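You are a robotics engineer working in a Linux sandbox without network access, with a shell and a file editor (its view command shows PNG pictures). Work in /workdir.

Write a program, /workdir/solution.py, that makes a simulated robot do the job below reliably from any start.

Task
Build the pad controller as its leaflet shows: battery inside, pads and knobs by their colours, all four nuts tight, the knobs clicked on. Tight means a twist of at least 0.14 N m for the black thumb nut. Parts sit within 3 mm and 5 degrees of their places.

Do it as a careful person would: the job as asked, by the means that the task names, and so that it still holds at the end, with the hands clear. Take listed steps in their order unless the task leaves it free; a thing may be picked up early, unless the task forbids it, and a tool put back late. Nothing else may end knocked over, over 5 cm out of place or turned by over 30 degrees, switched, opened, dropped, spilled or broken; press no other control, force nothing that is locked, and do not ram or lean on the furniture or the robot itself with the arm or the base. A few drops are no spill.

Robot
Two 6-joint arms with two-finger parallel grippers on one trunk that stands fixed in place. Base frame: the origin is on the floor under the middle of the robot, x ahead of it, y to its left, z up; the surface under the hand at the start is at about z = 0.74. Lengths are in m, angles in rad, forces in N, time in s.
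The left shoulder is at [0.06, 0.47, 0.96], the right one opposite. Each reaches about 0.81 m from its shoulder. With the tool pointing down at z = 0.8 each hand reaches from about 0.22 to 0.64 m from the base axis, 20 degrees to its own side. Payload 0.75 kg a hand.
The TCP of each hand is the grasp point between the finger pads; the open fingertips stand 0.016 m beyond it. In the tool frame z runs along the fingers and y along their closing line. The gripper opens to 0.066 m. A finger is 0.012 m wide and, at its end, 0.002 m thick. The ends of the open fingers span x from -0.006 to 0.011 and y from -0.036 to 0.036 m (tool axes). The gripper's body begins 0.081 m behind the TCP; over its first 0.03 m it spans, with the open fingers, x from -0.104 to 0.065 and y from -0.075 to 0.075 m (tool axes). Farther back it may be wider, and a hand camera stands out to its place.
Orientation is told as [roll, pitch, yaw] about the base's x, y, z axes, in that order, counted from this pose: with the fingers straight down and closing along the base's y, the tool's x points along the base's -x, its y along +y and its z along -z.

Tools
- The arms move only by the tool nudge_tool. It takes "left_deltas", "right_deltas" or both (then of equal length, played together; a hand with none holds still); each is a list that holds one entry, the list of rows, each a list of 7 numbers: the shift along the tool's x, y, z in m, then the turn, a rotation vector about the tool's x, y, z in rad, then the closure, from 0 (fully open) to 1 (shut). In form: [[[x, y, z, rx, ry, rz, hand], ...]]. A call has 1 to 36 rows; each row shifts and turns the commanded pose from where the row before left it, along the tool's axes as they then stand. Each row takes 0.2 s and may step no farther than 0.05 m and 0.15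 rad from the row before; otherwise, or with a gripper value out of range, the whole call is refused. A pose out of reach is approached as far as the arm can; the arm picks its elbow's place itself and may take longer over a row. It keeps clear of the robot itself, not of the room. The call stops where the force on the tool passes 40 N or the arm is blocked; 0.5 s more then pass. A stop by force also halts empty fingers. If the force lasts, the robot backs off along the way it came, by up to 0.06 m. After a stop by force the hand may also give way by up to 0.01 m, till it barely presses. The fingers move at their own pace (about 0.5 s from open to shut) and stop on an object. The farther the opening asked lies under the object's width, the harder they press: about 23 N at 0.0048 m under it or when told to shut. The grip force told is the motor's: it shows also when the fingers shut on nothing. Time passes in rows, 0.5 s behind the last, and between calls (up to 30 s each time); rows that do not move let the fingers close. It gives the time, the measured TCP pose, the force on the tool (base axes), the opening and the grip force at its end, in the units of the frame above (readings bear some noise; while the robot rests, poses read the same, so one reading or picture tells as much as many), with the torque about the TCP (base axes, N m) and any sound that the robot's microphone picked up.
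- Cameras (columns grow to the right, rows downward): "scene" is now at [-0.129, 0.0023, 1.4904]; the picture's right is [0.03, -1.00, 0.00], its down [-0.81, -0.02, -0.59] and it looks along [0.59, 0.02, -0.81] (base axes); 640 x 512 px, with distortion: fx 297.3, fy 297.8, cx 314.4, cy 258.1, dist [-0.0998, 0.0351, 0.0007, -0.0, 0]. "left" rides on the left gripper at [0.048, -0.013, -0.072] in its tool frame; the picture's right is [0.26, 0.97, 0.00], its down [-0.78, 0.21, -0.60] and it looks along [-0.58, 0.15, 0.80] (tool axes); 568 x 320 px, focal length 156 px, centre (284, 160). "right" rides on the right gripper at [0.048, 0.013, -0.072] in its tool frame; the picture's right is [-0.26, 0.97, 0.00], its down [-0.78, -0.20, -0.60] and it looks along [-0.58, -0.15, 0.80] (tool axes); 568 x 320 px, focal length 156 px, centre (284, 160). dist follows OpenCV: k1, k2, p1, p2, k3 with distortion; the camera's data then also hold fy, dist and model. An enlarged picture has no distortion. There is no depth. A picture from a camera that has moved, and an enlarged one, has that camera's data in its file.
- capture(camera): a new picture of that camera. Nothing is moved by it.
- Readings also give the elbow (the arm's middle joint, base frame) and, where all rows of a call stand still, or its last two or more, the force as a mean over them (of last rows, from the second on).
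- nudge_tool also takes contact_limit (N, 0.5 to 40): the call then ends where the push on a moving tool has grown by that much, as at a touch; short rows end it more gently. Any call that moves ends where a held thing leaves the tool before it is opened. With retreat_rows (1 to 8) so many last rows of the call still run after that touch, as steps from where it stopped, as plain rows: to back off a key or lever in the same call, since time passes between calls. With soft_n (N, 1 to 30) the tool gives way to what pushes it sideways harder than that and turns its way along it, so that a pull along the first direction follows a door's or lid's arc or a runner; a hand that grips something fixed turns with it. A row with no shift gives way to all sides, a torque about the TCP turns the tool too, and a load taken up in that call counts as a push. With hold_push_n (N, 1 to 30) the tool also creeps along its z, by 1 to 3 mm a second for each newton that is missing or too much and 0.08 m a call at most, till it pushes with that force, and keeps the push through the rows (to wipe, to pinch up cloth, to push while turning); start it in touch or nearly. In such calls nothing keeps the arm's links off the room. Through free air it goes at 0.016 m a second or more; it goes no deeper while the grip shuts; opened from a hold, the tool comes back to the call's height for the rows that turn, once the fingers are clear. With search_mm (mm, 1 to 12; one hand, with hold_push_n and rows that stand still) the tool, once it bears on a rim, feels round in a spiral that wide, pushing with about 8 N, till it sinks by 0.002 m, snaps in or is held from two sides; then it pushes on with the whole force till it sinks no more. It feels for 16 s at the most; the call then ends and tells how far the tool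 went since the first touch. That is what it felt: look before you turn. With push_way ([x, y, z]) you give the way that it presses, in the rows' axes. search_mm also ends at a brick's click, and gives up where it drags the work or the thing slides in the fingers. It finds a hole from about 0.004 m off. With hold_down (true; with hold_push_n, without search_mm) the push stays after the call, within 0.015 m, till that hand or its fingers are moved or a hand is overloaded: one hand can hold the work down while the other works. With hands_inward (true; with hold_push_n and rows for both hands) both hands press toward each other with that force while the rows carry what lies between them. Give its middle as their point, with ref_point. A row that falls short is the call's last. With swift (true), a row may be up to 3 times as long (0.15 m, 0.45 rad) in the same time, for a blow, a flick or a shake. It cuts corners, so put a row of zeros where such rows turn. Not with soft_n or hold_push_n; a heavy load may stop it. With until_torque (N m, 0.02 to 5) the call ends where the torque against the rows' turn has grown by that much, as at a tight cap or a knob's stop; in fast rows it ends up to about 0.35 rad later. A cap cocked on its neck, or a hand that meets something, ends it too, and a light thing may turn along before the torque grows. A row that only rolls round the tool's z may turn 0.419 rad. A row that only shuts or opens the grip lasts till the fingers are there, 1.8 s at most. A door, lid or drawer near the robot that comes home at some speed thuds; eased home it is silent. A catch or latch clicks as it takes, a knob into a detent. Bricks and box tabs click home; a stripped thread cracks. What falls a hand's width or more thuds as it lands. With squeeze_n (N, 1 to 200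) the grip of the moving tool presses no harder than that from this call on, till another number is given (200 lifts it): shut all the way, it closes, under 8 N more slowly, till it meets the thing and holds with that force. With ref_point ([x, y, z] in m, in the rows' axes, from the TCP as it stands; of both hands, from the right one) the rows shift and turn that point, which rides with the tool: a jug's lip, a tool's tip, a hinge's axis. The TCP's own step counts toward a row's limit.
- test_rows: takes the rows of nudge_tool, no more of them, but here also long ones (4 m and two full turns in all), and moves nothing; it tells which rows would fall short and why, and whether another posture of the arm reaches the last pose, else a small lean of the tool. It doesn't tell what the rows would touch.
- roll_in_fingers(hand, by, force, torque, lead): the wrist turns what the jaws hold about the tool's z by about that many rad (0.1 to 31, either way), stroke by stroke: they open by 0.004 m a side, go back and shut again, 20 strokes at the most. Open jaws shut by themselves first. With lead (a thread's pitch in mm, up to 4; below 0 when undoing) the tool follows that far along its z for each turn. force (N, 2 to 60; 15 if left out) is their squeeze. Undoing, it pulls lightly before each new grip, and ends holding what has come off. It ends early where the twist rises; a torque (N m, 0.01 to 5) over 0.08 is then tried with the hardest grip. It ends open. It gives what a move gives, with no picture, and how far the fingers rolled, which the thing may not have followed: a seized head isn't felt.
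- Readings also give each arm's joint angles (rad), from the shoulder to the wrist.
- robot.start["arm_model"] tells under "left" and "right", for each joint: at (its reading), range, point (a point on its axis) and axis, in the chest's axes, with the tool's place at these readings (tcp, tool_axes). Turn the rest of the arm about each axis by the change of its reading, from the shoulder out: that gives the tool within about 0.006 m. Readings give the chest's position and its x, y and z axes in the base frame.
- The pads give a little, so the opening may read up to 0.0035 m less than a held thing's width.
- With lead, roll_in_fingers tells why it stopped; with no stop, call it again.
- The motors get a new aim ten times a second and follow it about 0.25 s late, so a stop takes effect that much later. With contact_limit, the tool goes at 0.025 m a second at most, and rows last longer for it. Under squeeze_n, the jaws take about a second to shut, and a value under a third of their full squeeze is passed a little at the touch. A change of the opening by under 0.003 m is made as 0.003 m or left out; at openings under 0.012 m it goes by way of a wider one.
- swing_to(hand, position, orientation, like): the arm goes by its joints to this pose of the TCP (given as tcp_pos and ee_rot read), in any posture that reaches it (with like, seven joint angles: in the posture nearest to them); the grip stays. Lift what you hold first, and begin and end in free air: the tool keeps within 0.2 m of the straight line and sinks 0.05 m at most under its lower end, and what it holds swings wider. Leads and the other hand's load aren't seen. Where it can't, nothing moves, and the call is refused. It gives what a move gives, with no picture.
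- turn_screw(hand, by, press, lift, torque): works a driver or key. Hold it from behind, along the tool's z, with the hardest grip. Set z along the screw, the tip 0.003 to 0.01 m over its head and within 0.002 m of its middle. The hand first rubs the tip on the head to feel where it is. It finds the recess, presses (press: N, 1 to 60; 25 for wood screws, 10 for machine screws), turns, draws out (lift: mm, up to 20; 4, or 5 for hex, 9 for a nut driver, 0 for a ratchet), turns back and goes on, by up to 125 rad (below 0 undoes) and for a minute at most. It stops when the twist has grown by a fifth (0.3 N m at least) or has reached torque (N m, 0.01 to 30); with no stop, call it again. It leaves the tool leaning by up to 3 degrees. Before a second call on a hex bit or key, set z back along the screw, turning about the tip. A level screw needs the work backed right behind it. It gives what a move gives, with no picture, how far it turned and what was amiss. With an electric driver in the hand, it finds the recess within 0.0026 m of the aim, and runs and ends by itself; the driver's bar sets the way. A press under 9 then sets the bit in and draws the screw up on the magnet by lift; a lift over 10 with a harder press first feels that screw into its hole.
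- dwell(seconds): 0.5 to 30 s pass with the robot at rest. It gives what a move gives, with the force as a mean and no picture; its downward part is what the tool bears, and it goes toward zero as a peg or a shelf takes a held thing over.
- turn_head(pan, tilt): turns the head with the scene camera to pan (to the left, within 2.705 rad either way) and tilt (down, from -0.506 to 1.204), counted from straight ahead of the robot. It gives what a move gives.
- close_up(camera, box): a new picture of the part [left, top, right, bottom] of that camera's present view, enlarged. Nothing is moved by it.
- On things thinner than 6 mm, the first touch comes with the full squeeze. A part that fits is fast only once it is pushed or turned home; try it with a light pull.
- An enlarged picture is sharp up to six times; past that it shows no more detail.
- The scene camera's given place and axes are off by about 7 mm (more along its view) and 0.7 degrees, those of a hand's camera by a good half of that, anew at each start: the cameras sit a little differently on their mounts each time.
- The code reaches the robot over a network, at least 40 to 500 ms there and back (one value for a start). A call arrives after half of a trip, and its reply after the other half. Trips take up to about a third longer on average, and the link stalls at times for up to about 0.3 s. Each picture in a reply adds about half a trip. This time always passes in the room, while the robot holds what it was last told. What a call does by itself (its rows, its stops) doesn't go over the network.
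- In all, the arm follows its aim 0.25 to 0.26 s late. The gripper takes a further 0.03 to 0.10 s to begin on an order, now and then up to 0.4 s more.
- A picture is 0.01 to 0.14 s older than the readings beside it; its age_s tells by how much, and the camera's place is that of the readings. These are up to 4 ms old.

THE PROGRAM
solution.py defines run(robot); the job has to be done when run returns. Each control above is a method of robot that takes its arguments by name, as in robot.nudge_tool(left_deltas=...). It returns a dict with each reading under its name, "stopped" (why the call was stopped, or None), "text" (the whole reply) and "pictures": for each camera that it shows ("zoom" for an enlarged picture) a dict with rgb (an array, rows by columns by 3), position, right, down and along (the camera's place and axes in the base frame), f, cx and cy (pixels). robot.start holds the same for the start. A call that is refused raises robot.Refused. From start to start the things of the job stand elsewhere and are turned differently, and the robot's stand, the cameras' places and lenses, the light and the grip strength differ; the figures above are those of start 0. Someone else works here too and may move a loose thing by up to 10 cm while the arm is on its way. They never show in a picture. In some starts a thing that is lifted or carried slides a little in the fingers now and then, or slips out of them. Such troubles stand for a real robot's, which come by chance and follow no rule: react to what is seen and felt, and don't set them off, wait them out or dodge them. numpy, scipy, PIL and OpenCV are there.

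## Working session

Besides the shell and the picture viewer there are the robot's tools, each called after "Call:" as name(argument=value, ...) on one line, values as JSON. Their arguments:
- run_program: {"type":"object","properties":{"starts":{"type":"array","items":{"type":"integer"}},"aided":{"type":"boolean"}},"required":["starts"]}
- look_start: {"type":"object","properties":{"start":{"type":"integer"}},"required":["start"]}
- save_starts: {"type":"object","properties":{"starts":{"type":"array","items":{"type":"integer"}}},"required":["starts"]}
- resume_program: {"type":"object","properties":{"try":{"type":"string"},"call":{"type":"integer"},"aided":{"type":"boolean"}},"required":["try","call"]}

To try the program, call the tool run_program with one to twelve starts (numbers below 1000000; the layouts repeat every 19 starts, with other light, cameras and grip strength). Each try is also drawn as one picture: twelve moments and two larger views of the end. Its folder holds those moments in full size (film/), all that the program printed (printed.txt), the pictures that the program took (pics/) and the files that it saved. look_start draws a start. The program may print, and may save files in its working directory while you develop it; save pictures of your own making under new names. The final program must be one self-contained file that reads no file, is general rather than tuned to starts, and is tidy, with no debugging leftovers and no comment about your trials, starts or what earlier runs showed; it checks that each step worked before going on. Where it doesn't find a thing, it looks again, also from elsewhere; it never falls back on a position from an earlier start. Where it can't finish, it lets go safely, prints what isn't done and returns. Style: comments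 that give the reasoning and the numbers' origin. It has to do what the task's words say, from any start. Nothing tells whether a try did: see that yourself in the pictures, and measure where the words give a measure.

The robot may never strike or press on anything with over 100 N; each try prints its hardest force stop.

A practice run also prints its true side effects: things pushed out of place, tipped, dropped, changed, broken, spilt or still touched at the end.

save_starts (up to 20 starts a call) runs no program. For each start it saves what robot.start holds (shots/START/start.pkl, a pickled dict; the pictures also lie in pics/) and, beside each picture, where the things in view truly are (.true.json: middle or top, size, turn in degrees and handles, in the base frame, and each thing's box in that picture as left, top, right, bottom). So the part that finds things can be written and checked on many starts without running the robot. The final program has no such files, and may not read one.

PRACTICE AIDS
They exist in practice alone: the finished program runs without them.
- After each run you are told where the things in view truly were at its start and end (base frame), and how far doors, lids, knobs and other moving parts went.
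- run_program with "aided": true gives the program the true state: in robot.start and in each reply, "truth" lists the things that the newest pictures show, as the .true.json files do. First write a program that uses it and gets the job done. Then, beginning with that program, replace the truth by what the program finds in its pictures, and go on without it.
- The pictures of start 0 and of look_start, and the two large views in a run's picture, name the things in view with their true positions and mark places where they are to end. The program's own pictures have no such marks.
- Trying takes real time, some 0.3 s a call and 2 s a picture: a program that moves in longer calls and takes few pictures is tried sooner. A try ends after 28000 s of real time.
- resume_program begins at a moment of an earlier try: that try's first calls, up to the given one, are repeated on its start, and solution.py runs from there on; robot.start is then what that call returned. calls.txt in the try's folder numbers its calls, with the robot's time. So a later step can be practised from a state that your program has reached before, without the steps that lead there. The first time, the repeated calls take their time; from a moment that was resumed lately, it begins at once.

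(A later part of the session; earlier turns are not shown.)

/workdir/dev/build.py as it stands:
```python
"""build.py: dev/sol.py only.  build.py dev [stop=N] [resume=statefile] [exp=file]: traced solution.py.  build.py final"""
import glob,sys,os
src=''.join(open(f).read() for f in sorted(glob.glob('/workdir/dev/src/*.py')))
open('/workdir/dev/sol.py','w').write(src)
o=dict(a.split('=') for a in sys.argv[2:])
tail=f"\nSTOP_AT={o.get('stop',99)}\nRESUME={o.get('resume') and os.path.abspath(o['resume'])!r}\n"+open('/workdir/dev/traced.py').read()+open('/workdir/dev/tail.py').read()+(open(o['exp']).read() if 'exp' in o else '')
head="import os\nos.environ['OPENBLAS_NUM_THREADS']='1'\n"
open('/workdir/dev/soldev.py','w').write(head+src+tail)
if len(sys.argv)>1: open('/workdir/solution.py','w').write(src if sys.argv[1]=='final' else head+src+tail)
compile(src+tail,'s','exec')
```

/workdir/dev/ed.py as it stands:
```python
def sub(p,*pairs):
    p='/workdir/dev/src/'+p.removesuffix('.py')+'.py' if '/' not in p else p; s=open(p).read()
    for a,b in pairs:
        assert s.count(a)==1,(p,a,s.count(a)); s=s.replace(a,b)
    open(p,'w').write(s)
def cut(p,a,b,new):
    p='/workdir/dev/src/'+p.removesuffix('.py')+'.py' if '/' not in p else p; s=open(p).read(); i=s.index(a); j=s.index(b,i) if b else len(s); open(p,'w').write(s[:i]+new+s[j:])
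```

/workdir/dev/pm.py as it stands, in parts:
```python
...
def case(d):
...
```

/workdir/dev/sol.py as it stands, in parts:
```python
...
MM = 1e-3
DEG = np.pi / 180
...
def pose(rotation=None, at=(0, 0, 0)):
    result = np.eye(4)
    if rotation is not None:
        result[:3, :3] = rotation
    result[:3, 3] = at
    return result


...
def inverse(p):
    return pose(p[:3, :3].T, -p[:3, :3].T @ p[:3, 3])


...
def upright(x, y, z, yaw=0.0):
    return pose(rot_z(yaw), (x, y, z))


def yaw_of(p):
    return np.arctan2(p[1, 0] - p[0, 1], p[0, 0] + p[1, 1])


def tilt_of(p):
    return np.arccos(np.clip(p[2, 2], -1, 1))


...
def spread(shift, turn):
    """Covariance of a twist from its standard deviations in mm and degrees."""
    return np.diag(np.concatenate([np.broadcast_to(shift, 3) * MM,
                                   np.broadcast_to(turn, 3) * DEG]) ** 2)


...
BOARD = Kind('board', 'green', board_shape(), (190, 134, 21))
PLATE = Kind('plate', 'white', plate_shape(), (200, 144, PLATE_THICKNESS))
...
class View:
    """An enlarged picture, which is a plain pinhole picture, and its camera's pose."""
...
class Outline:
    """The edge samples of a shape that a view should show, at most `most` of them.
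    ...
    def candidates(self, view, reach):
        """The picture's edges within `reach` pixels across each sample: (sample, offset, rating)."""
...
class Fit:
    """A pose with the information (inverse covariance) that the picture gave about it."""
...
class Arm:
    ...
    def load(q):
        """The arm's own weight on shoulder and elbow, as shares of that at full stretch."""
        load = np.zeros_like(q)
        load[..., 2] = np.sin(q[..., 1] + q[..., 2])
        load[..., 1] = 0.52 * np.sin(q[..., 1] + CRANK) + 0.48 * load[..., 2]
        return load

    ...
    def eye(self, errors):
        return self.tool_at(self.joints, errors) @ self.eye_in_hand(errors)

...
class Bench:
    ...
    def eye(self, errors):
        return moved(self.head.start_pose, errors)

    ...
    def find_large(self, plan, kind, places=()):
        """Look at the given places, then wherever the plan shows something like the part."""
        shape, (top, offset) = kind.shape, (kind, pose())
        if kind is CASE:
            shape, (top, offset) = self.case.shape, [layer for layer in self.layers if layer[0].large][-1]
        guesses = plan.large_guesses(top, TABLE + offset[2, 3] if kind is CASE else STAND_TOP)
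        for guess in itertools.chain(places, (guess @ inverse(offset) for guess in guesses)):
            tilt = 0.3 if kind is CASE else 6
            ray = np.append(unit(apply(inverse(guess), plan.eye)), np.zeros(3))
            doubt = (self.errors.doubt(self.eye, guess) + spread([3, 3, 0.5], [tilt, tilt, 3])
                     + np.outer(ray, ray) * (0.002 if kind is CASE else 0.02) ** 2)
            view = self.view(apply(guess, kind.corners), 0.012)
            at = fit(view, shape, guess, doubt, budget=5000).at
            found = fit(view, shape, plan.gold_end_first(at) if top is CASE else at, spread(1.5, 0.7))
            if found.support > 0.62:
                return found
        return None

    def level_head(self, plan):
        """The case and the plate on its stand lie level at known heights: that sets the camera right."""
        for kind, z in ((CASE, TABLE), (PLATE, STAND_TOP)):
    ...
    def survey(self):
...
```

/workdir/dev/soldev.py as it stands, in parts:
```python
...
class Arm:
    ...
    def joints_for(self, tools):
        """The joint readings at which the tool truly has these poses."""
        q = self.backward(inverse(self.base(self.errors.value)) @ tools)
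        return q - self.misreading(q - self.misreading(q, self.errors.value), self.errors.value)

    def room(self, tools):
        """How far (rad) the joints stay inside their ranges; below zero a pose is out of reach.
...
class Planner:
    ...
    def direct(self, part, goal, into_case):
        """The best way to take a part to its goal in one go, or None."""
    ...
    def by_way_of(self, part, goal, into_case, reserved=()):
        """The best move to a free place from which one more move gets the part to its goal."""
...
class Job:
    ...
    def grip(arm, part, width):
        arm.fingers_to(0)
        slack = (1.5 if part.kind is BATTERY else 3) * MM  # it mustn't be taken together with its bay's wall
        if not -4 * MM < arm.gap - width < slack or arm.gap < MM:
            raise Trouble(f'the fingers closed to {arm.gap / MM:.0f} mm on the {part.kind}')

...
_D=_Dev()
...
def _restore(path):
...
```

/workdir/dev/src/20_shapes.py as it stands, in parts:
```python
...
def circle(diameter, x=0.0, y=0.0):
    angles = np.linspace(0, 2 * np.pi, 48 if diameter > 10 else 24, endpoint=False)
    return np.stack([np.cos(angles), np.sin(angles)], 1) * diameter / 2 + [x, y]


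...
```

View /tmp/a.png

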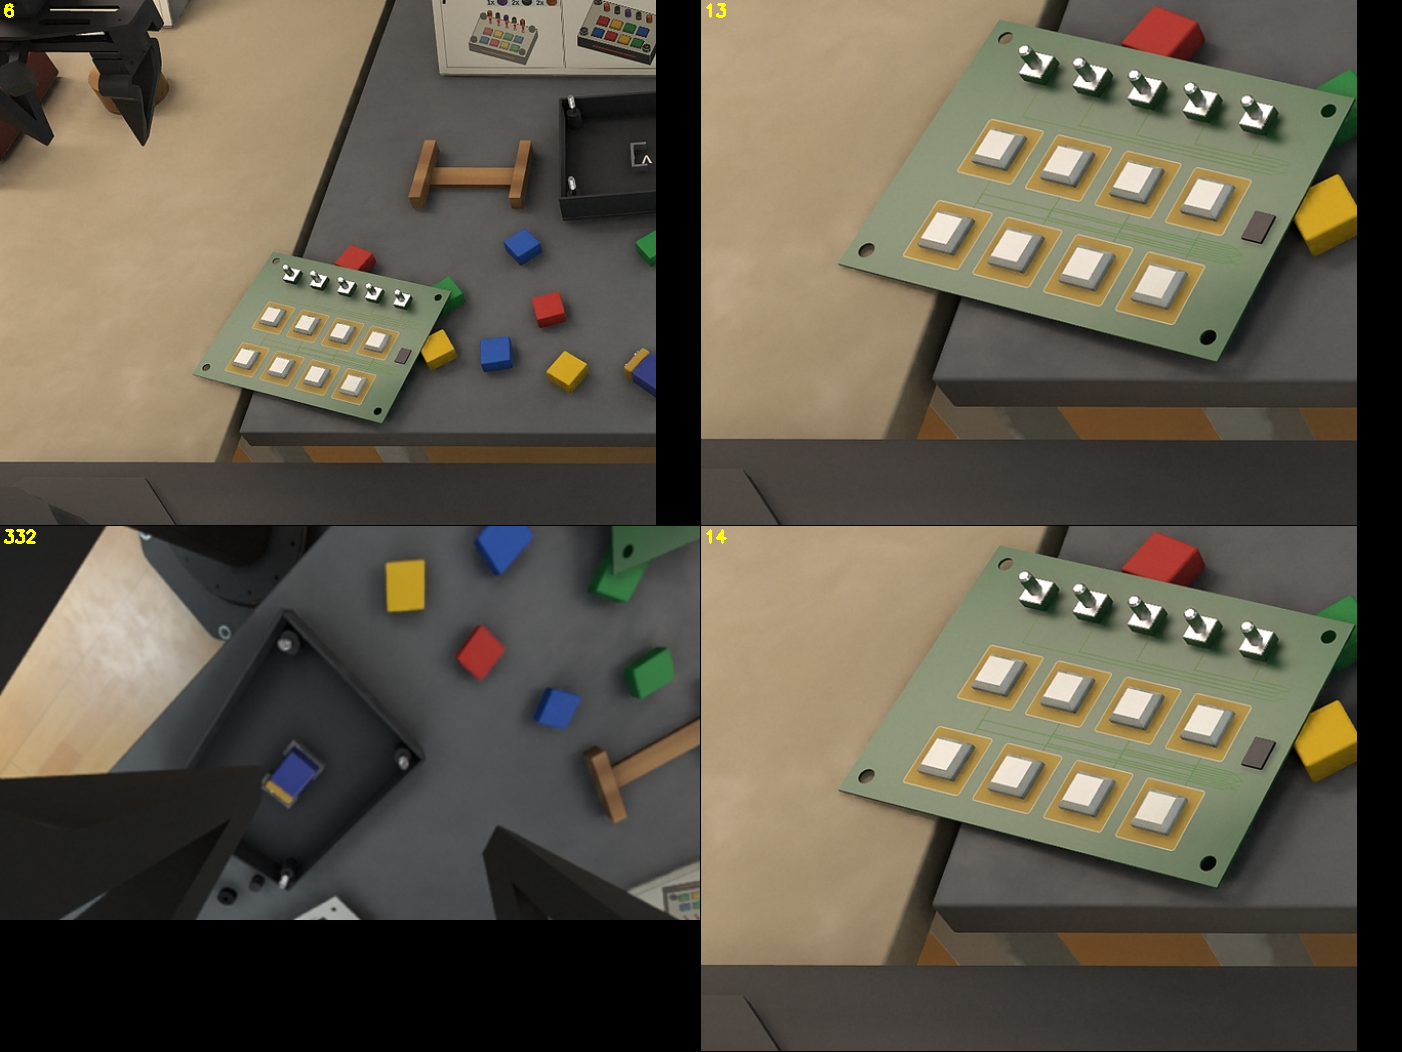

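```bash
cd /workdir && head -22 keep/048_start309/calls.txt | cut -c1-150; cat dev/src/40_fit.py; sed -n 49,65p dev/src/30_parts.py
```

```text
1 1.2 s turn_head
2 1.4 s capture
3 3.5 s nudge_tool
4 6.8 s nudge_tool
5 6.9 s close_up
6 7.2 s close_up
7 7.5 s close_up
8 8.2 s close_up
9 9.0 s close_up
10 9.9 s close_up
11 10.5 s close_up
12 11.0 s close_up
13 11.5 s close_up
14 12.1 s close_up
15 12.5 s close_up
16 13.3 s close_up
17 13.8 s close_up
18 17.4 s nudge_tool
19 18.3 s nudge_tool
20 18.4 s close_up
21 19.9 s nudge_tool
22 20.0 s close_up


# ---------------------------------------------------------------------------------------------
# Finding a shape's pose in a picture by laying its edges on the picture's edges.
# ---------------------------------------------------------------------------------------------

class Camera:
    def __init__(self, robot, name, reply):
        self.robot, self.name = robot, name
        data = reply['pictures'][name]
        self.f, self.centre = data['f'], np.array([data['cx'], data['cy']])
        self.size = np.array(np.shape(data['rgb'])[1::-1])
        self.barrel = data.get('dist', (0, 0))[:2]
        left, _, right = np.linalg.svd(np.array([data['right'], data['down'], data['along']]).T)
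        self.start_pose = pose(left @ right, data['position'])

    def view(self, at, points):
        """An enlarged picture that frames the points, from the camera at the pose `at`."""
        spots = apply(inverse(at), points)
        flat = spots[:, :2] / np.maximum(spots[:, 2:], 0.01)
        square = np.minimum(dot(flat, flat), 2)[:, None]
        pixels = self.f * flat * (1 + self.barrel[0] * square + self.barrel[1] * square ** 2) + self.centre
        low, high = np.clip([pixels.min(0), pixels.max(0)], 0, self.size)
        half = self.size * np.clip(((high - low) / self.size).max(), 1 / 6, 0.95) / 2
        middle = np.clip((low + high) / 2, half, self.size - half)
        box = np.concatenate([middle - half, middle + half]).round(2)
        return View(self.robot.close_up(camera=self.name, box=box.tolist())['pictures']['zoom'], at)


class View:
    """An enlarged picture, which is a plain pinhole picture, and its camera's pose."""

    def __init__(self, picture, at):
        self.rgb = np.asarray(picture['rgb'], np.float32)
        self.f = picture['f']
        self.centre = np.array([picture['cx'], picture['cy']]) - 0.5  # to pixel indices
        self.size = np.array(self.rgb.shape[1::-1])
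        self.at = at

    def project(self, points):
        spots = apply(inverse(self.at), points)
        return self.f * spots[..., :2] / np.maximum(spots[..., 2:], 1e-3) + self.centre

    def contains(self, pixels, border=3):
        return ((pixels > border) & (pixels < self.size - 1 - border)).all(-1)

    def sample(self, pixels, image=None):
        return cv2.remap(self.rgb if image is None else image, pixels.astype(np.float32), None,
                         cv2.INTER_LINEAR, borderMode=cv2.BORDER_REPLICATE)


class Outline:
    """The edge samples of a shape that a view should show, at most `most` of them.

    `covers` lists (shape, pose, margin) of other things that may be in the way.
    """

    def __init__(self, view, shape, at, covers=(), most=400):
        eye = (inverse(at) @ view.at)[:3, 3]
        e = shape.edges
        sight = unit(eye - e[:, :3])
        front, other = dot(e[:, 6:9], sight), dot(e[:, 9:12], sight)
        printed = e[:, 18] == PRINTED
        rim = np.where(printed, front > 0.15, (front > 0) != (other > 0))
        fold = (e[:, 18] == SHARP) & (front > 0.1) & (other > 0.1) & (e[:, 20] > 0)
        keep = np.flatnonzero((rim | fold) & view.contains(view.project(apply(at, e[:, :3]))))
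        stride = 1 + len(keep) // (4 * most)
        keep = keep[::stride]
        e, sight, rim, printed, front = e[keep], sight[keep], rim[keep], printed[keep], front[keep]
        bulge = unit(e[:, 9:12] + e[:, 6:9] * ~printed[:, None])
        outward = unit(cross(e[:, 3:6], sight))
        outward *= np.sign(dot(outward, np.where(rim[:, None], bulge, e[:, 9:12] - e[:, 6:9])))[:, None]
        # The light comes from above: a level face is brighter than a wall, the more so on black plastic.
        step = (e[:, 12:15] - e[:, 15:18]) * rim[:, None]
        step[:, 0] += (e[:, 8] > 0.9) * (front > 0) * ~printed * np.where(rim & (e[:, 12] > 3.7), 0.1, 0.6)
        step[:, 0] *= 0.6
        points = e[:, :3] + e[:, 19:20] * np.where(rim[:, None], outward, bulge)
        # An edge seen nearly end-on has no direction in the picture.
        seen = ~shape.hides(points, eye, -0.25 * MM) & (np.abs(dot(e[:, 3:6], sight)) < 0.97)
        for cover, cover_at, margin in covers:
            to_cover = inverse(cover_at)
            seen[seen] = ~cover.hides(apply(to_cover @ at, points[seen]), (to_cover @ view.at)[:3, 3], margin)
        pick = np.flatnonzero(seen)
        self.length = len(pick) * stride * shape.spacing * MM
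        if len(pick) > most:
            pick = pick[np.linspace(0, len(pick) - 1, most).astype(int)]
        e, rim, points, outward, step = e[pick], rim[pick], points[pick], outward[pick], step[pick]
        self.count = len(pick)
        self.pixels = view.project(apply(at, points))
        at = inverse(view.at) @ at
        spots = apply(at, points)
        self.normals = unit((outward @ at[:3, :3].T)[:, :2])
        slope = (at[None, :2, :3] - (spots[:, :2] / spots[:, 2:])[:, :, None] * at[2, :3])
        slope *= (view.f / spots[:, 2])[:, None, None]
        self.flow = np.concatenate([slope, cross(points[:, None], slope)], 2)  # pixels per twist
        self.scale = view.f / np.median(spots[:, 2]) if self.count else 1.0  # pixels per metre
        self.weights = np.where(rim, 1.0, e[:, 20])
        self.signed = norm(step) > 0.3
        self.step = unit(step).astype(np.float32)
        self.tinted = (norm(e[:, 13:15]) > 0.3) & (e[:, 18] != PRINTED)
        self.hue = unit(e[:, 13:15]).astype(np.float32)

    def rate(self, inside, outside, which=slice(None)):
        """0 to 1: how well two tones pass for the two sides of each edge sample."""
        step = (inside - outside) * np.float32([0.6, 1, 1])
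        size = dot(step, step)
        agree = np.clip(1.5 * dot(step, self.step[which]) / np.sqrt(size + 1e-6), 0, 1)
        # 0.05 in tone is about twice the grain of the cameras.
        score = size / (size + 0.05 ** 2) * np.where(self.signed[which], 0.25 + 0.75 * agree, 0.8)
        tint = inside[..., 1:]
        hued = np.clip(5 * (dot(tint, self.hue[which]) / np.sqrt(dot(tint, tint) + 0.02) - 0.65), 0.1, 1)
        return score * np.where(self.tinted[which], hued, 1)

    def rate_shifts(self, view, twists, step):
        """The mean rating after each of many small twists, judged at a grain of `step` pixels."""
        shifts = (twists @ self.flow.reshape(-1, 6).T).reshape(len(twists), -1, 2).astype(np.float32)
        shrink = max(1.0, step / 2)
        small = cv2.resize(view.rgb, None, fx=1 / shrink, fy=1 / shrink, interpolation=cv2.INTER_AREA)
        tones = tone(cv2.GaussianBlur(small, (0, 0), 0.6))
        sides = [view.sample((self.pixels + side * step * self.normals + 0.5) / shrink - 0.5 + shifts / shrink,
                             tones) for side in (-0.7, 0.7)]
        contrast = norm(sides[0] - sides[1])
        return (self.rate(*sides) * contrast / (contrast + 0.25)) @ self.weights / self.weights.sum()

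    def candidates(self, view, reach):
        """The picture's edges within `reach` pixels across each sample: (sample, offset, rating)."""
        steps = np.arange(-reach - 2, reach + 3)
        line = self.pixels[:, None] + steps[None, :, None] * self.normals[:, None]
        along = self.normals[:, None, ::-1] * [1, -1]
        profile = sum(view.sample(line + k * along) for k in (-1.5, 0, 1.5)) / 3
        rise = norm(profile[:, 2:] - profile[:, :-2])
        before, here, after = rise[:, :-2], rise[:, 1:-1], rise[:, 2:]
        i, k = np.nonzero((here >= before) & (here > after) & (here > 2.5))
        before, here, after = before[i, k], here[i, k], after[i, k]
        offsets = steps[k + 2] + 0.5 * (before - after) / (before - 2 * here + after)
        return i, offsets, self.rate(tone(profile[i, k]), tone(profile[i, k + 4]), i)


class Fit:
    """A pose with the information (inverse covariance) that the picture gave about it."""

    def __init__(self, at, information=np.zeros((6, 6)), support=0.0, length=0.0, tempered=None):
        self.at = at
        self.information = information
        self.support = support  # the share of the expected edges that were found
        self.length = length  # how much edge was in view
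        self.tempered = at if tempered is None else tempered  # nearer the guess where edges tell little

    @property
    def merit(self):
        """For choosing between shapes: an edge that is found counts for one, a missing one against it."""
        return (self.support - 0.6) * np.sqrt(self.length)

    def beats(self, likelier):
        """The farther a fit is turned, the more it has to gain: tilted the other way, a part looks much the same."""
        return self.support > likelier.support + 0.08 + 0.3 * norm(twist_between(likelier.at, self.at)[3:])


def search(view, shape, at, covariance, covers, budget):
    """Rate a grid of poses over 2.5 standard deviations; give its peaks, with its step in pixels."""
    outline = Outline(view, shape, at, covers, 110)
    if outline.count < 8:
        return
    root = np.linalg.cholesky(covariance + 1e-14 * np.eye(6))
    flow = outline.flow.reshape(-1, 6) @ root
    variances, axes = np.linalg.eigh(flow.T @ flow / outline.count)
    pixels = np.sqrt(np.maximum(variances, 1e-9))
    step = 2.0
    while np.prod(2 * np.round(2.5 * pixels / step) + 1) > 2 * budget:
        step *= 1.12
    ranges = [np.arange(-n, n + 1) * step / p for n, p in zip(np.round(2.5 * pixels / step), pixels)]
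    grid = np.stack(np.meshgrid(*ranges), -1).reshape(-1, 6)
    grid = grid[np.argsort(norm(grid))[:budget]]
    twists = grid @ axes.T @ root.T
    scores = outline.rate_shifts(view, twists, step) * (1 - 0.012 * dot(grid, grid))
    while scores.max() >= 0:
        best = scores.argmax()
        yield moved(at, twists[best]), step
        scores[norm((grid - grid[best]) * pixels) < 1.5 * step] = -1


def fit(view, shape, guess, covariance, covers=(), budget=1500, tries=4):
    """The shape's pose, near a guess that has the given covariance."""
    best = Fit(guess)
    for at, step in itertools.islice(search(view, shape, guess, covariance, covers, budget), tries):
        found = refine(view, shape, at, step, guess, covariance, covers)
        if found.support > best.support + 0.03:
            best = found
        if best.support > 0.9:
            break
    return best


def refine(view, shape, at, step, guess, covariance, covers):
    prior = np.linalg.inv(covariance + 1e-14 * np.eye(6))
    width = max(step, 2.0)
    for _ in range(7):
        outline = Outline(view, shape, at, covers)
        if outline.count < 8:
            return Fit(guess)
        i, offsets, ratings = outline.candidates(view, int(1.5 * width + 2))
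        slope = np.einsum('ni,nij->nj', outline.normals, outline.flow)[i]
        pull = prior @ twist_between(at, guess)
        twist = np.zeros(6)
        # Each sample shares its vote among the edges near it, within a narrowing window.
        for sigma in np.geomspace(width, max(0.6, width / 3), 5):
            miss = offsets - slope @ twist
            votes = ratings ** 2 * np.exp(-0.5 * (miss / sigma) ** 2)
            shares = votes / (np.bincount(i, votes, outline.count)[i] + 0.15) * outline.weights[i]
            information = slope.T @ (slope * shares[:, None]) / sigma ** 2
            twist = np.linalg.solve(information + prior, slope.T @ (shares * offsets) / sigma ** 2 + pull)
        at = moved(at, twist)
        if width < 2 and np.abs(slope @ twist).max(initial=0) < 0.5:
            break
        width = max(1.2, width / 2)
    found = np.zeros(outline.count)
    close = np.abs(offsets - slope @ twist) < max(1.2, 0.3 * MM * outline.scale)
    np.maximum.at(found, i[close], np.minimum(1, 1.5 * ratings[close]))
    # Whole stretches of edge, some 25 mm each, err together: by 0.3 pixels and by 0.1 mm in the model.
    trust = outline.length / 0.025 / outline.count * sigma ** 2 / (0.3 ** 2 + (0.1 * MM * outline.scale) ** 2)
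    trust = min(trust, 1)
    back = np.linalg.solve(trust * information + prior, (1 - trust) * prior @ twist_between(at, guess))
    return Fit(at, information, np.average(found, weights=outline.weights), outline.length * outline.weights.mean(),
               moved(at, back))


class Estimate:
    """A Kalman filter for the small errors that decide where a camera truly is.

    `camera` is a function from these errors to the camera's pose.
    """

    def __init__(self, deviations):
        self.value = np.zeros(len(deviations))
        self.covariance = np.diag(np.square(deviations))

    def slopes(self, camera, at):
        seen = inverse(camera(self.value)) @ at
        return np.array([twist_between(at, camera(self.value + step) @ seen)
                         for step in 1e-5 * np.eye(len(self.value))]).T / 1e-5

    def doubt(self, camera, at):
        """How far from its true pose `at` a thing may seem to be."""
        slopes = self.slopes(camera, at)
        return slopes @ self.covariance @ slopes.T

    def learn(self, camera, at, found, noise):
        """Take in that a thing, which is at `at` but for `noise`, was seen as `found`."""
        slopes = self.slopes(camera, at)
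        # Neighbouring edge samples err together, so they count for a fifth only.
        total = self.doubt(camera, at) + noise + np.linalg.inv(0.2 * found.information + np.eye(6))
        miss = twist_between(at, found.at)
        if miss @ np.linalg.solve(total, miss) > 40:  # a wrong fit, or the thing has been moved
            return False
        gain = self.covariance @ slopes.T @ np.linalg.inv(total)
        self.value = self.value - gain @ miss
        self.covariance = self.covariance - gain @ total @ gain.T
        return True
def board_shape():
    top = BOARD_THICKNESS
    shape = Shape(2.5).prism(rectangle(190, 134), 0, top, 'resist', crease=0.2)
    for x, y in STUDS:
        shape.hole(circle(7, x, y), 0, top, 'resist')
    for x, y in SWITCHES:
        body = rectangle(17.4, 17.4, x, y)
        shape.printed(level(rectangle(29.8, 29.8, x, y), top), UP, 'white', 'resist')
        shape.prism(body, top, top + 2.5, 'white', beyond='gold', crease=0)
        shape.prism(body, top + 2.5, top + 5.8, 'white', rectangle(13.2, 13.2, x, y), show='top',
                    beyond='gold', crease=0.3)
    for x, y in SHAFTS:
        shape.prism(rectangle(12.3, 12.3, x, y), top, top + 6, 'steel', show='top', beyond='resist')
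        shape.add(pin_shape(13.6, 'steel', 2.5), pose(at=np.array([x, y, SHAFT_TOP - POST_TOP]) * MM))
    return shape
```

```bash
cd /workdir && cat > dev/fake.py <<'E'
"""A robot that serves an untraced run's head pictures in order (the boxes asked for are ignored)."""
import json,cv2,numpy as np,glob
def pic(d,n,name='zoom'):
    p=json.load(open(f'{d}/pics/{n:03d}_{name}.json')); p['rgb']=cv2.imread(f'{d}/pics/{n:03d}_{name}.png')[...,::-1]; return p
class Fake:
    def __init__(s,d,n=5): s.d,s.n=d,n-1
    def turn_head(s,**k): pass
    def capture(s,camera): return dict(pictures={'scene':pic(s.d,2,'scene')})
    def close_up(s,camera,box):
        s.n+=1
        while not glob.glob(f'{s.d}/pics/{s.n:03d}_zoom.json'): s.n+=1
        return dict(pictures={'zoom':pic(s.d,s.n)})
E
cat > /tmp/r309.py <<'E'
import sys; sys.path.insert(0,'dev')
import sol as S, numpy as np
from sol import *
from fake import *
np.set_printoptions(precision=3,suppress=True)
R=Fake(sys.argv[1]); b=Bench(R)
_fit=S.fit
def fit(view,shape,guess,cov,*a,**k):
    f=_fit(view,shape,guess,cov,*a,**k)
    if shape in (BOARD.shape,PLATE.shape,b.case.shape):
        print(R.n,'board' if shape is BOARD.shape else 'other',guess[:3,3],round(yaw_of(guess)/DEG),'->',f.at[:3,3],round(yaw_of(f.at)/DEG,1),'t',round(tilt_of(f.at)/DEG,1),'s',round(f.support,2))
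    return f
S.fit=fit
b.survey()
print([(str(p.kind),p.at[:2,3]) for p in b.loose if p.kind.large])
E
python /tmp/r309.py keep/048_start309
```

```text
9 other [0.585 0.09  0.74 ] 96 -> [0.583 0.089 0.743] 96.6 t 0.4 s 0.95
9 other [0.583 0.089 0.743] 97 -> [0.583 0.089 0.743] 96.6 t 0.4 s 0.95
10 other [ 0.58  -0.165  0.758] -90 -> [ 0.574 -0.171  0.759] -91.0 t 0.1 s 1.0
10 other [ 0.574 -0.171  0.759] -91 -> [ 0.574 -0.171  0.759] -91.0 t 0.1 s 1.0
11 board [0.356 0.37  0.758] -102 -> [0.36  0.373 0.751] -105.9 t 5.7 s 0.58
11 board [0.36  0.373 0.751] -106 -> [0.36  0.373 0.751] -105.9 t 5.7 s 0.6
12 board [0.356 0.37  0.758] 78 -> [0.348 0.358 0.779] 73.0 t 10.4 s 0.28
12 board [0.348 0.358 0.779] 73 -> [0.348 0.358 0.779] 73.0 t 10.5 s 0.29
13 board [0.316 0.379 0.758] 78 -> [0.345 0.401 0.714] 76.0 t 2.2 s 0.35
13 board [0.345 0.401 0.714] 76 -> [0.345 0.401 0.714] 75.9 t 2.4 s 0.35
14 board [0.316 0.379 0.758] -102 -> [0.318 0.385 0.747] -106.1 t 5.6 s 0.35
14 board [0.318 0.385 0.747] -106 -> [0.318 0.385 0.748] -106.0 t 5.4 s 0.31
15 board [0.378 0.362 0.758] -108 -> [0.361 0.373 0.751] -105.8 t 5.6 s 0.6
15 board [0.361 0.373 0.751] -106 -> [0.361 0.373 0.751] -105.9 t 5.7 s 0.59
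17 board [0.378 0.362 0.758] 72 -> [0.365 0.371 0.752] 76.2 t 3.1 s 0.25
17 board [0.365 0.371 0.752] 76 -> [0.366 0.371 0.752] 77.1 t 3.1 s 0.26
18 other [ 0.575 -0.17   0.758] -90 -> [ 0.573 -0.17   0.759] -91.0 t 0.1 s 1.0
18 other [ 0.573 -0.17   0.759] -91 -> [ 0.573 -0.17   0.759] -91.0 t 0.1 s 1.0
19 other [0.58  0.086 0.74 ] 96 -> [0.582 0.085 0.739] 96.7 t 0.1 s 0.94
19 other [0.582 0.085 0.739] 97 -> [0.582 0.085 0.739] 96.6 t 0.1 s 0.94
[('plate', array([ 0.573, -0.17 ]))]
```

```bash
cd /workdir && sed -n 1,75p dev/src/20_shapes.py | grep -n "COLOURS\|def tone" -A7 | head -40; cat >> /tmp/r309.py <<'E'
v=View(pic(sys.argv[1],11),b.eye(b.errors.value))
f=_fit(v,BOARD.shape,upright(0.36,0.372,0.752,-106*DEG),spread([6,6,8],[6,6,3]),budget=8000); f=_fit(v,BOARD.shape,f.at,spread(1.5,0.7)); print(f.support)
o=Outline(v,BOARD.shape,f.at,most=1500); i,off,r=o.candidates(v,4); found=np.zeros(o.count); c=np.abs(off)<max(1.2,0.3*MM*o.scale); np.maximum.at(found,i[c],np.minimum(1,1.5*r[c]))
im=cv2.resize(v.rgb[...,::-1].astype('u1'),None,fx=2,fy=2)
for p,s in zip(o.pixels,found): cv2.circle(im,tuple(int(x) for x in 2*p+0.5),2,(0,int(255*s),int(255*(1-s))),-1)
cv2.imwrite('/tmp/a.png',im)
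E
python /tmp/r309.py keep/048_start309 | tail -1; for d in runs/0[34]*_start*; do [ -f $d/trace.txt ] && grep "find_large s" $d/trace.txt | awk '{split($6,a,"L"); if (a[2]>1900) print substr($5,2)}' | awk 'NR%2==0 && $1>0.45' | sort -n | head -1; done | sort -n | head -30 | tr '\n' ' '
```

```text
8:COLOURS = dict(red=(160, 52, 48), yellow=(185, 148, 35), green=(45, 120, 62), blue=(42, 78, 155),
9-               navy=(45, 54, 118), gold=(175, 135, 50), orange=(185, 95, 42), purple=(95, 58, 135),
10-               resist=(35, 90, 50), white=(190, 192, 195), black=(24, 25, 28), grey=(80, 84, 90),
11-               steel=(85, 86, 88))
12-TONE_AXES = np.array([[1 / 3, 1 / 3, 1 / 3], [0.707, -0.707, 0], [0.408, 0.408, -0.816]], np.float32)
13-SHARP, SMOOTH, PRINTED = 0, 1, 2  # a smooth edge (a cylinder's side) shows only as a silhouette
14-
15-
16:def tone(rgb):
17-    """Log brightness and two log colour ratios: exposure and shade change only the first."""
18-    return np.log(np.asarray(rgb, np.float32) + 10) @ TONE_AXES.T
19-
20-
21-def rectangle(width, depth, x=0.0, y=0.0):
22-    return np.array([[-1, -1], [1, -1], [1, 1], [-1, 1]]) * [width / 2, depth / 2] + [x, y]
23-
--
52:        rest = np.concatenate([unit(b - a), face, other_face, tone(COLOURS[colour]),
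53:                               tone(COLOURS[beyond]), [kind, rounding * MM, crease]])
54-        self.edges = np.vstack([self.edges, np.hstack([points * MM, np.tile(rest, (count, 1))])])
55-
56-    def prism(self, outline, z0, z1, colour=None, top=None, rounding=0.0, show='top side foot',
57-              solid=True, **style):
58-        """A prism, or with `top` a frustum. Without a colour it only hides what lies behind it."""
59-        low, high = level(outline, z0), level(outline if top is None else top, z1)
60-        sides = unit(cross(np.roll(low, -1, 0) - low, high - low))
0.5867893598079857
0.65 0.74 0.74 0.75 0.75 0.76 0.76 0.76 0.77 0.78 0.78 0.78 0.79 0.79 0.79 0.79 0.79 0.80 0.80 0.80 0.80 0.81 0.82 0.82 0.82 0.82 0.82 0.82 0.83 0.83 
```

View /tmp/a.png

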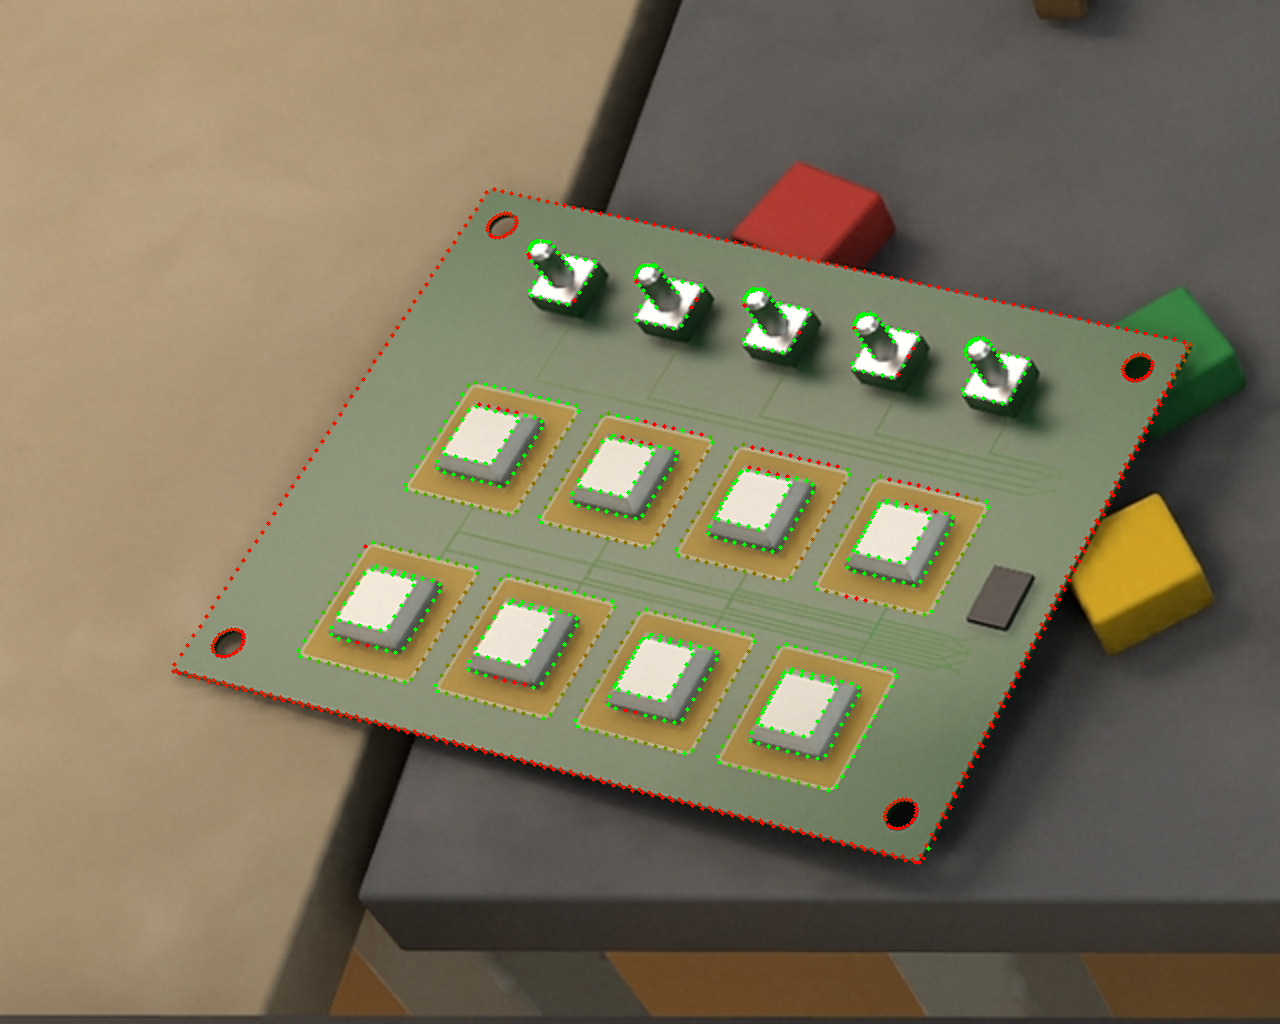

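```bash
cd /workdir && cat > /tmp/e.py <<'E'
import sys; sys.path.insert(0,'dev')
from ed import *
sub('70_bench',
("""        for guess in itertools.chain(places, (guess @ inverse(offset) for guess in guesses)):
""","""        best = Fit(pose())
        for guess in itertools.chain(places, (guess @ inverse(offset) for guess in guesses)):
"""),
("""            if found.support > 0.62:
                return found
        return None
""","""            if found.support > 0.62:
                return found
            best = found if found.support > best.support else best
        # Under glare the board's outline, a third of its edges, is too pale to count as green.
        return best if top is BOARD and best.support > 0.48 else None
"""))
E
python /tmp/e.py && python dev/build.py && python /tmp/r309.py keep/048_start309 | tail -2 | head -1; for d in runs/0[34]*_start*; do s=${d##*start}; if [ $((s%19)) = 3 ] && [ -f $d/trace.txt ]; then echo $d; grep "working_place\|next_move plate" $d/trace.txt | cut -c13-190 | head -5; fi; done
```

```text
[('board', array([0.36 , 0.373])), ('plate', array([ 0.573, -0.17 ]))]
runs/030_start79
working_place  = (375.0 -60.0 0.0 y90.0 t0.0)   [1.8 cpu]
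working_place  = (375.0 -60.0 0.0 y90.0 t0.0)   [1.6 cpu]
next_move plate(611.2 -119.7 19.4 y-89.2 t0.1) (377.2 -58.9 37.1 y89.0 t0.2) True = move right c3.4 lean-28 at[0.  3.9 0.3] gy90 ->(377.2 -58.9 37.1 y89.0 t0.2) True   
runs/031_start79
working_place  = (375.0 -60.0 0.0 y90.0 t0.0)   [1.6 cpu]
runs/037_start117
working_place  = (380.0 -70.0 0.0 y90.0 t0.0)   [1.4 cpu]
working_place  = (380.0 -70.0 0.0 y90.0 t0.0)   [1.4 cpu]
next_move plate(615.5 -127.6 18.5 y-89.4 t0.1) (382.0 -68.9 38.4 y90.2 t0.2) True = move right c3.4 lean-28 at[ 0.   3.9 -0.4] gy90 ->(382.0 -68.9 38.4 y90.2 t0.2) True   
next_move plate(615.4 -127.6 18.5 y-89.4 t0.1) (389.9 -117.7 36.8 y53.2 t0.2) True = move right c2.4 lean-28 at[ 0.   3.9 -0.4] gy90 ->(389.9 -117.7 36.8 y53.2 t0.2) True   
runs/041_start136
working_place  = (425.0 -140.0 0.0 y-70.0 t0.0)   [1.5 cpu]
next_move plate(622.3 -103.7 19.2 y-88.1 t0.1) (427.1 -145.7 37.7 y-70.0 t0.2) True = move right c3.3 lean-20 at[36.   3.4 -1. ] gy90 ->(427.1 -145.7 37.7 y-70.0 t0.2) True   
runs/042_start155
working_place  = (410.0 -150.0 0.0 y-70.0 t0.0)   [1.4 cpu]
next_move plate(608.5 -112.8 18.7 y-88.5 t0.1) (409.7 -149.0 37.3 y-70.0 t0.3) True = move right c3.3 lean-20 at[36.   3.4 -1. ] gy90 ->(409.7 -149.0 37.3 y-70.0 t0.3) True   
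runs/046_start250
working_place  = (385.0 -60.0 0.0 y90.0 t0.0)   [1.8 cpu]
next_move plate(622.7 -115.9 18.2 y-88.7 t0.1) (385.7 -59.6 36.4 y90.4 t0.2) True = move right c3.3 lean-28 at[ 0.   3.9 -0.4] gy90 ->(385.7 -59.6 36.4 y90.4 t0.2) True   
```

View /workdir/keep/048_start307/film.png

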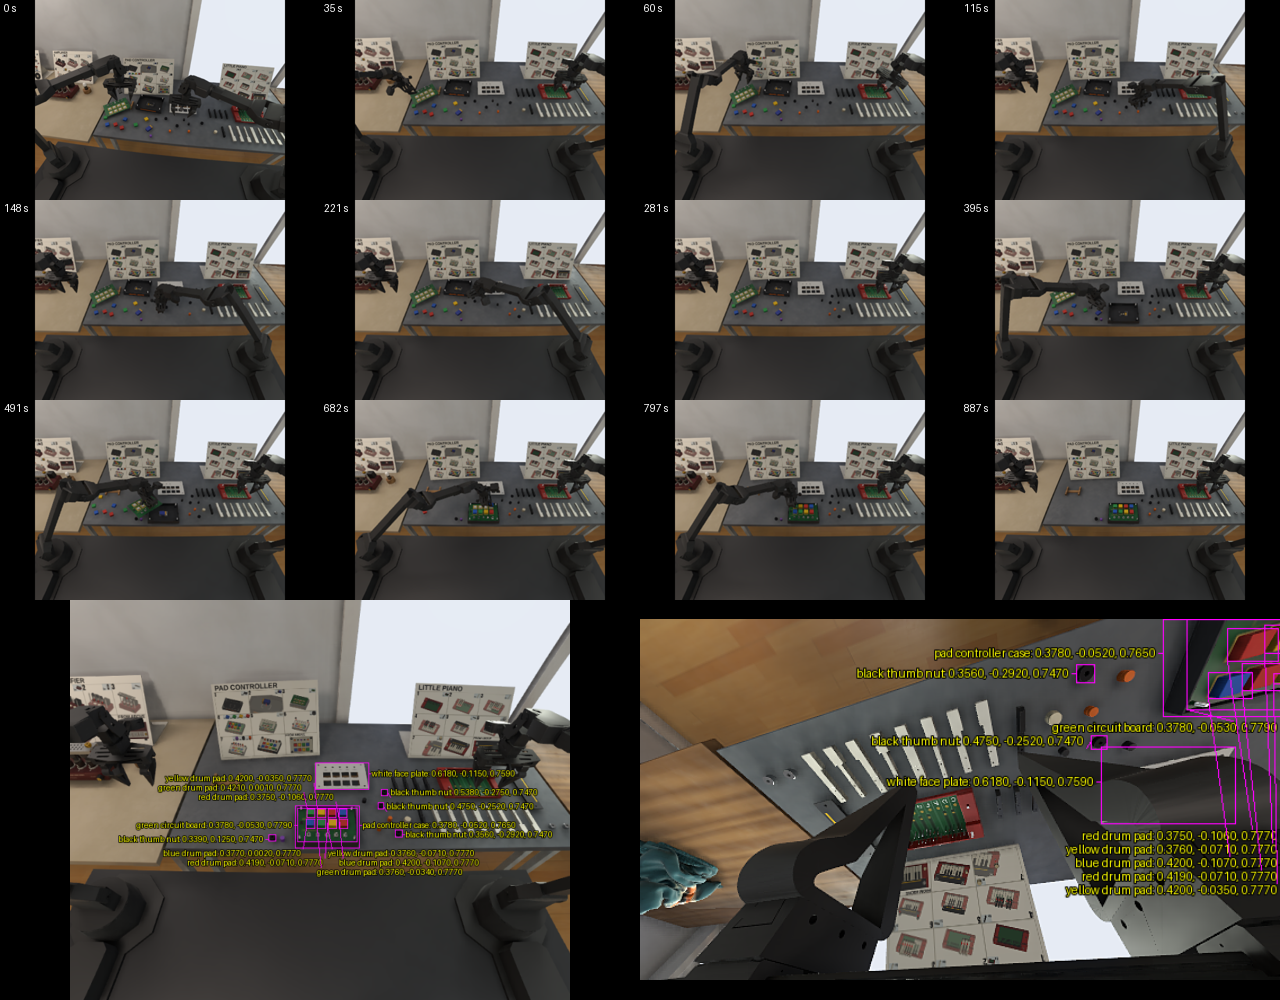

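```bash
cd /workdir && cat > /tmp/m3.py <<'E'
import sys,glob; sys.path.insert(0,'dev')
import numpy as np, soldev as S
from soldev import *
S._D.robot=None; S._D.txt=open('/dev/null','w'); np.set_printoptions(precision=2,suppress=True)
job=S._restore(sorted(glob.glob('runs/046_start250/state_*slot10.pkl'))[0]); P=job.planner; b=job.bench
plate=[p for p in b.loose if p.kind is PLATE][0]; slot=b.slots[10]; c0=b.case.at
arm=[a for a in job.arms if a.side=='right'][0]
for dx,dy in ((0,0),(3,3),(6,6),(0,10),(10,10),(-15,-60)):
    b.case.at=pose(at=(dx*MM,dy*MM,0))@c0
    m=P.direct(plate,b.case.at@slot.at,True)
    if m:
        ts=[a@m.grip.tool for a in (m.start,m.goal)]
        print(dx,dy,round(m.cost,1),round(m.grip.lean/DEG),[round(float(arm.room(t)),2) for t in ts],arm.joints_for(ts[1]))
    else: print(dx,dy,None,P.by_way_of(plate,b.case.at@slot.at,True))
E
python /tmp/m3.py
```

```text
0 0 3.3 -28 [0.0, 0.02] [ 0.8   1.13  0.67  0.28  1.73 -2.42]
3 3 None <soldev.Move object at 0x7fbd201867b0>
6 6 None <soldev.Move object at 0x7fbd1b545550>
0 10 None <soldev.Move object at 0x7fbd1b5d0210>
10 10 None <soldev.Move object at 0x7fbd207fbee0>
-15 -60 2.4 -28 [0.0, 0.27] [ 0.74  0.88  1.16  0.25  1.51 -2.55]
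```

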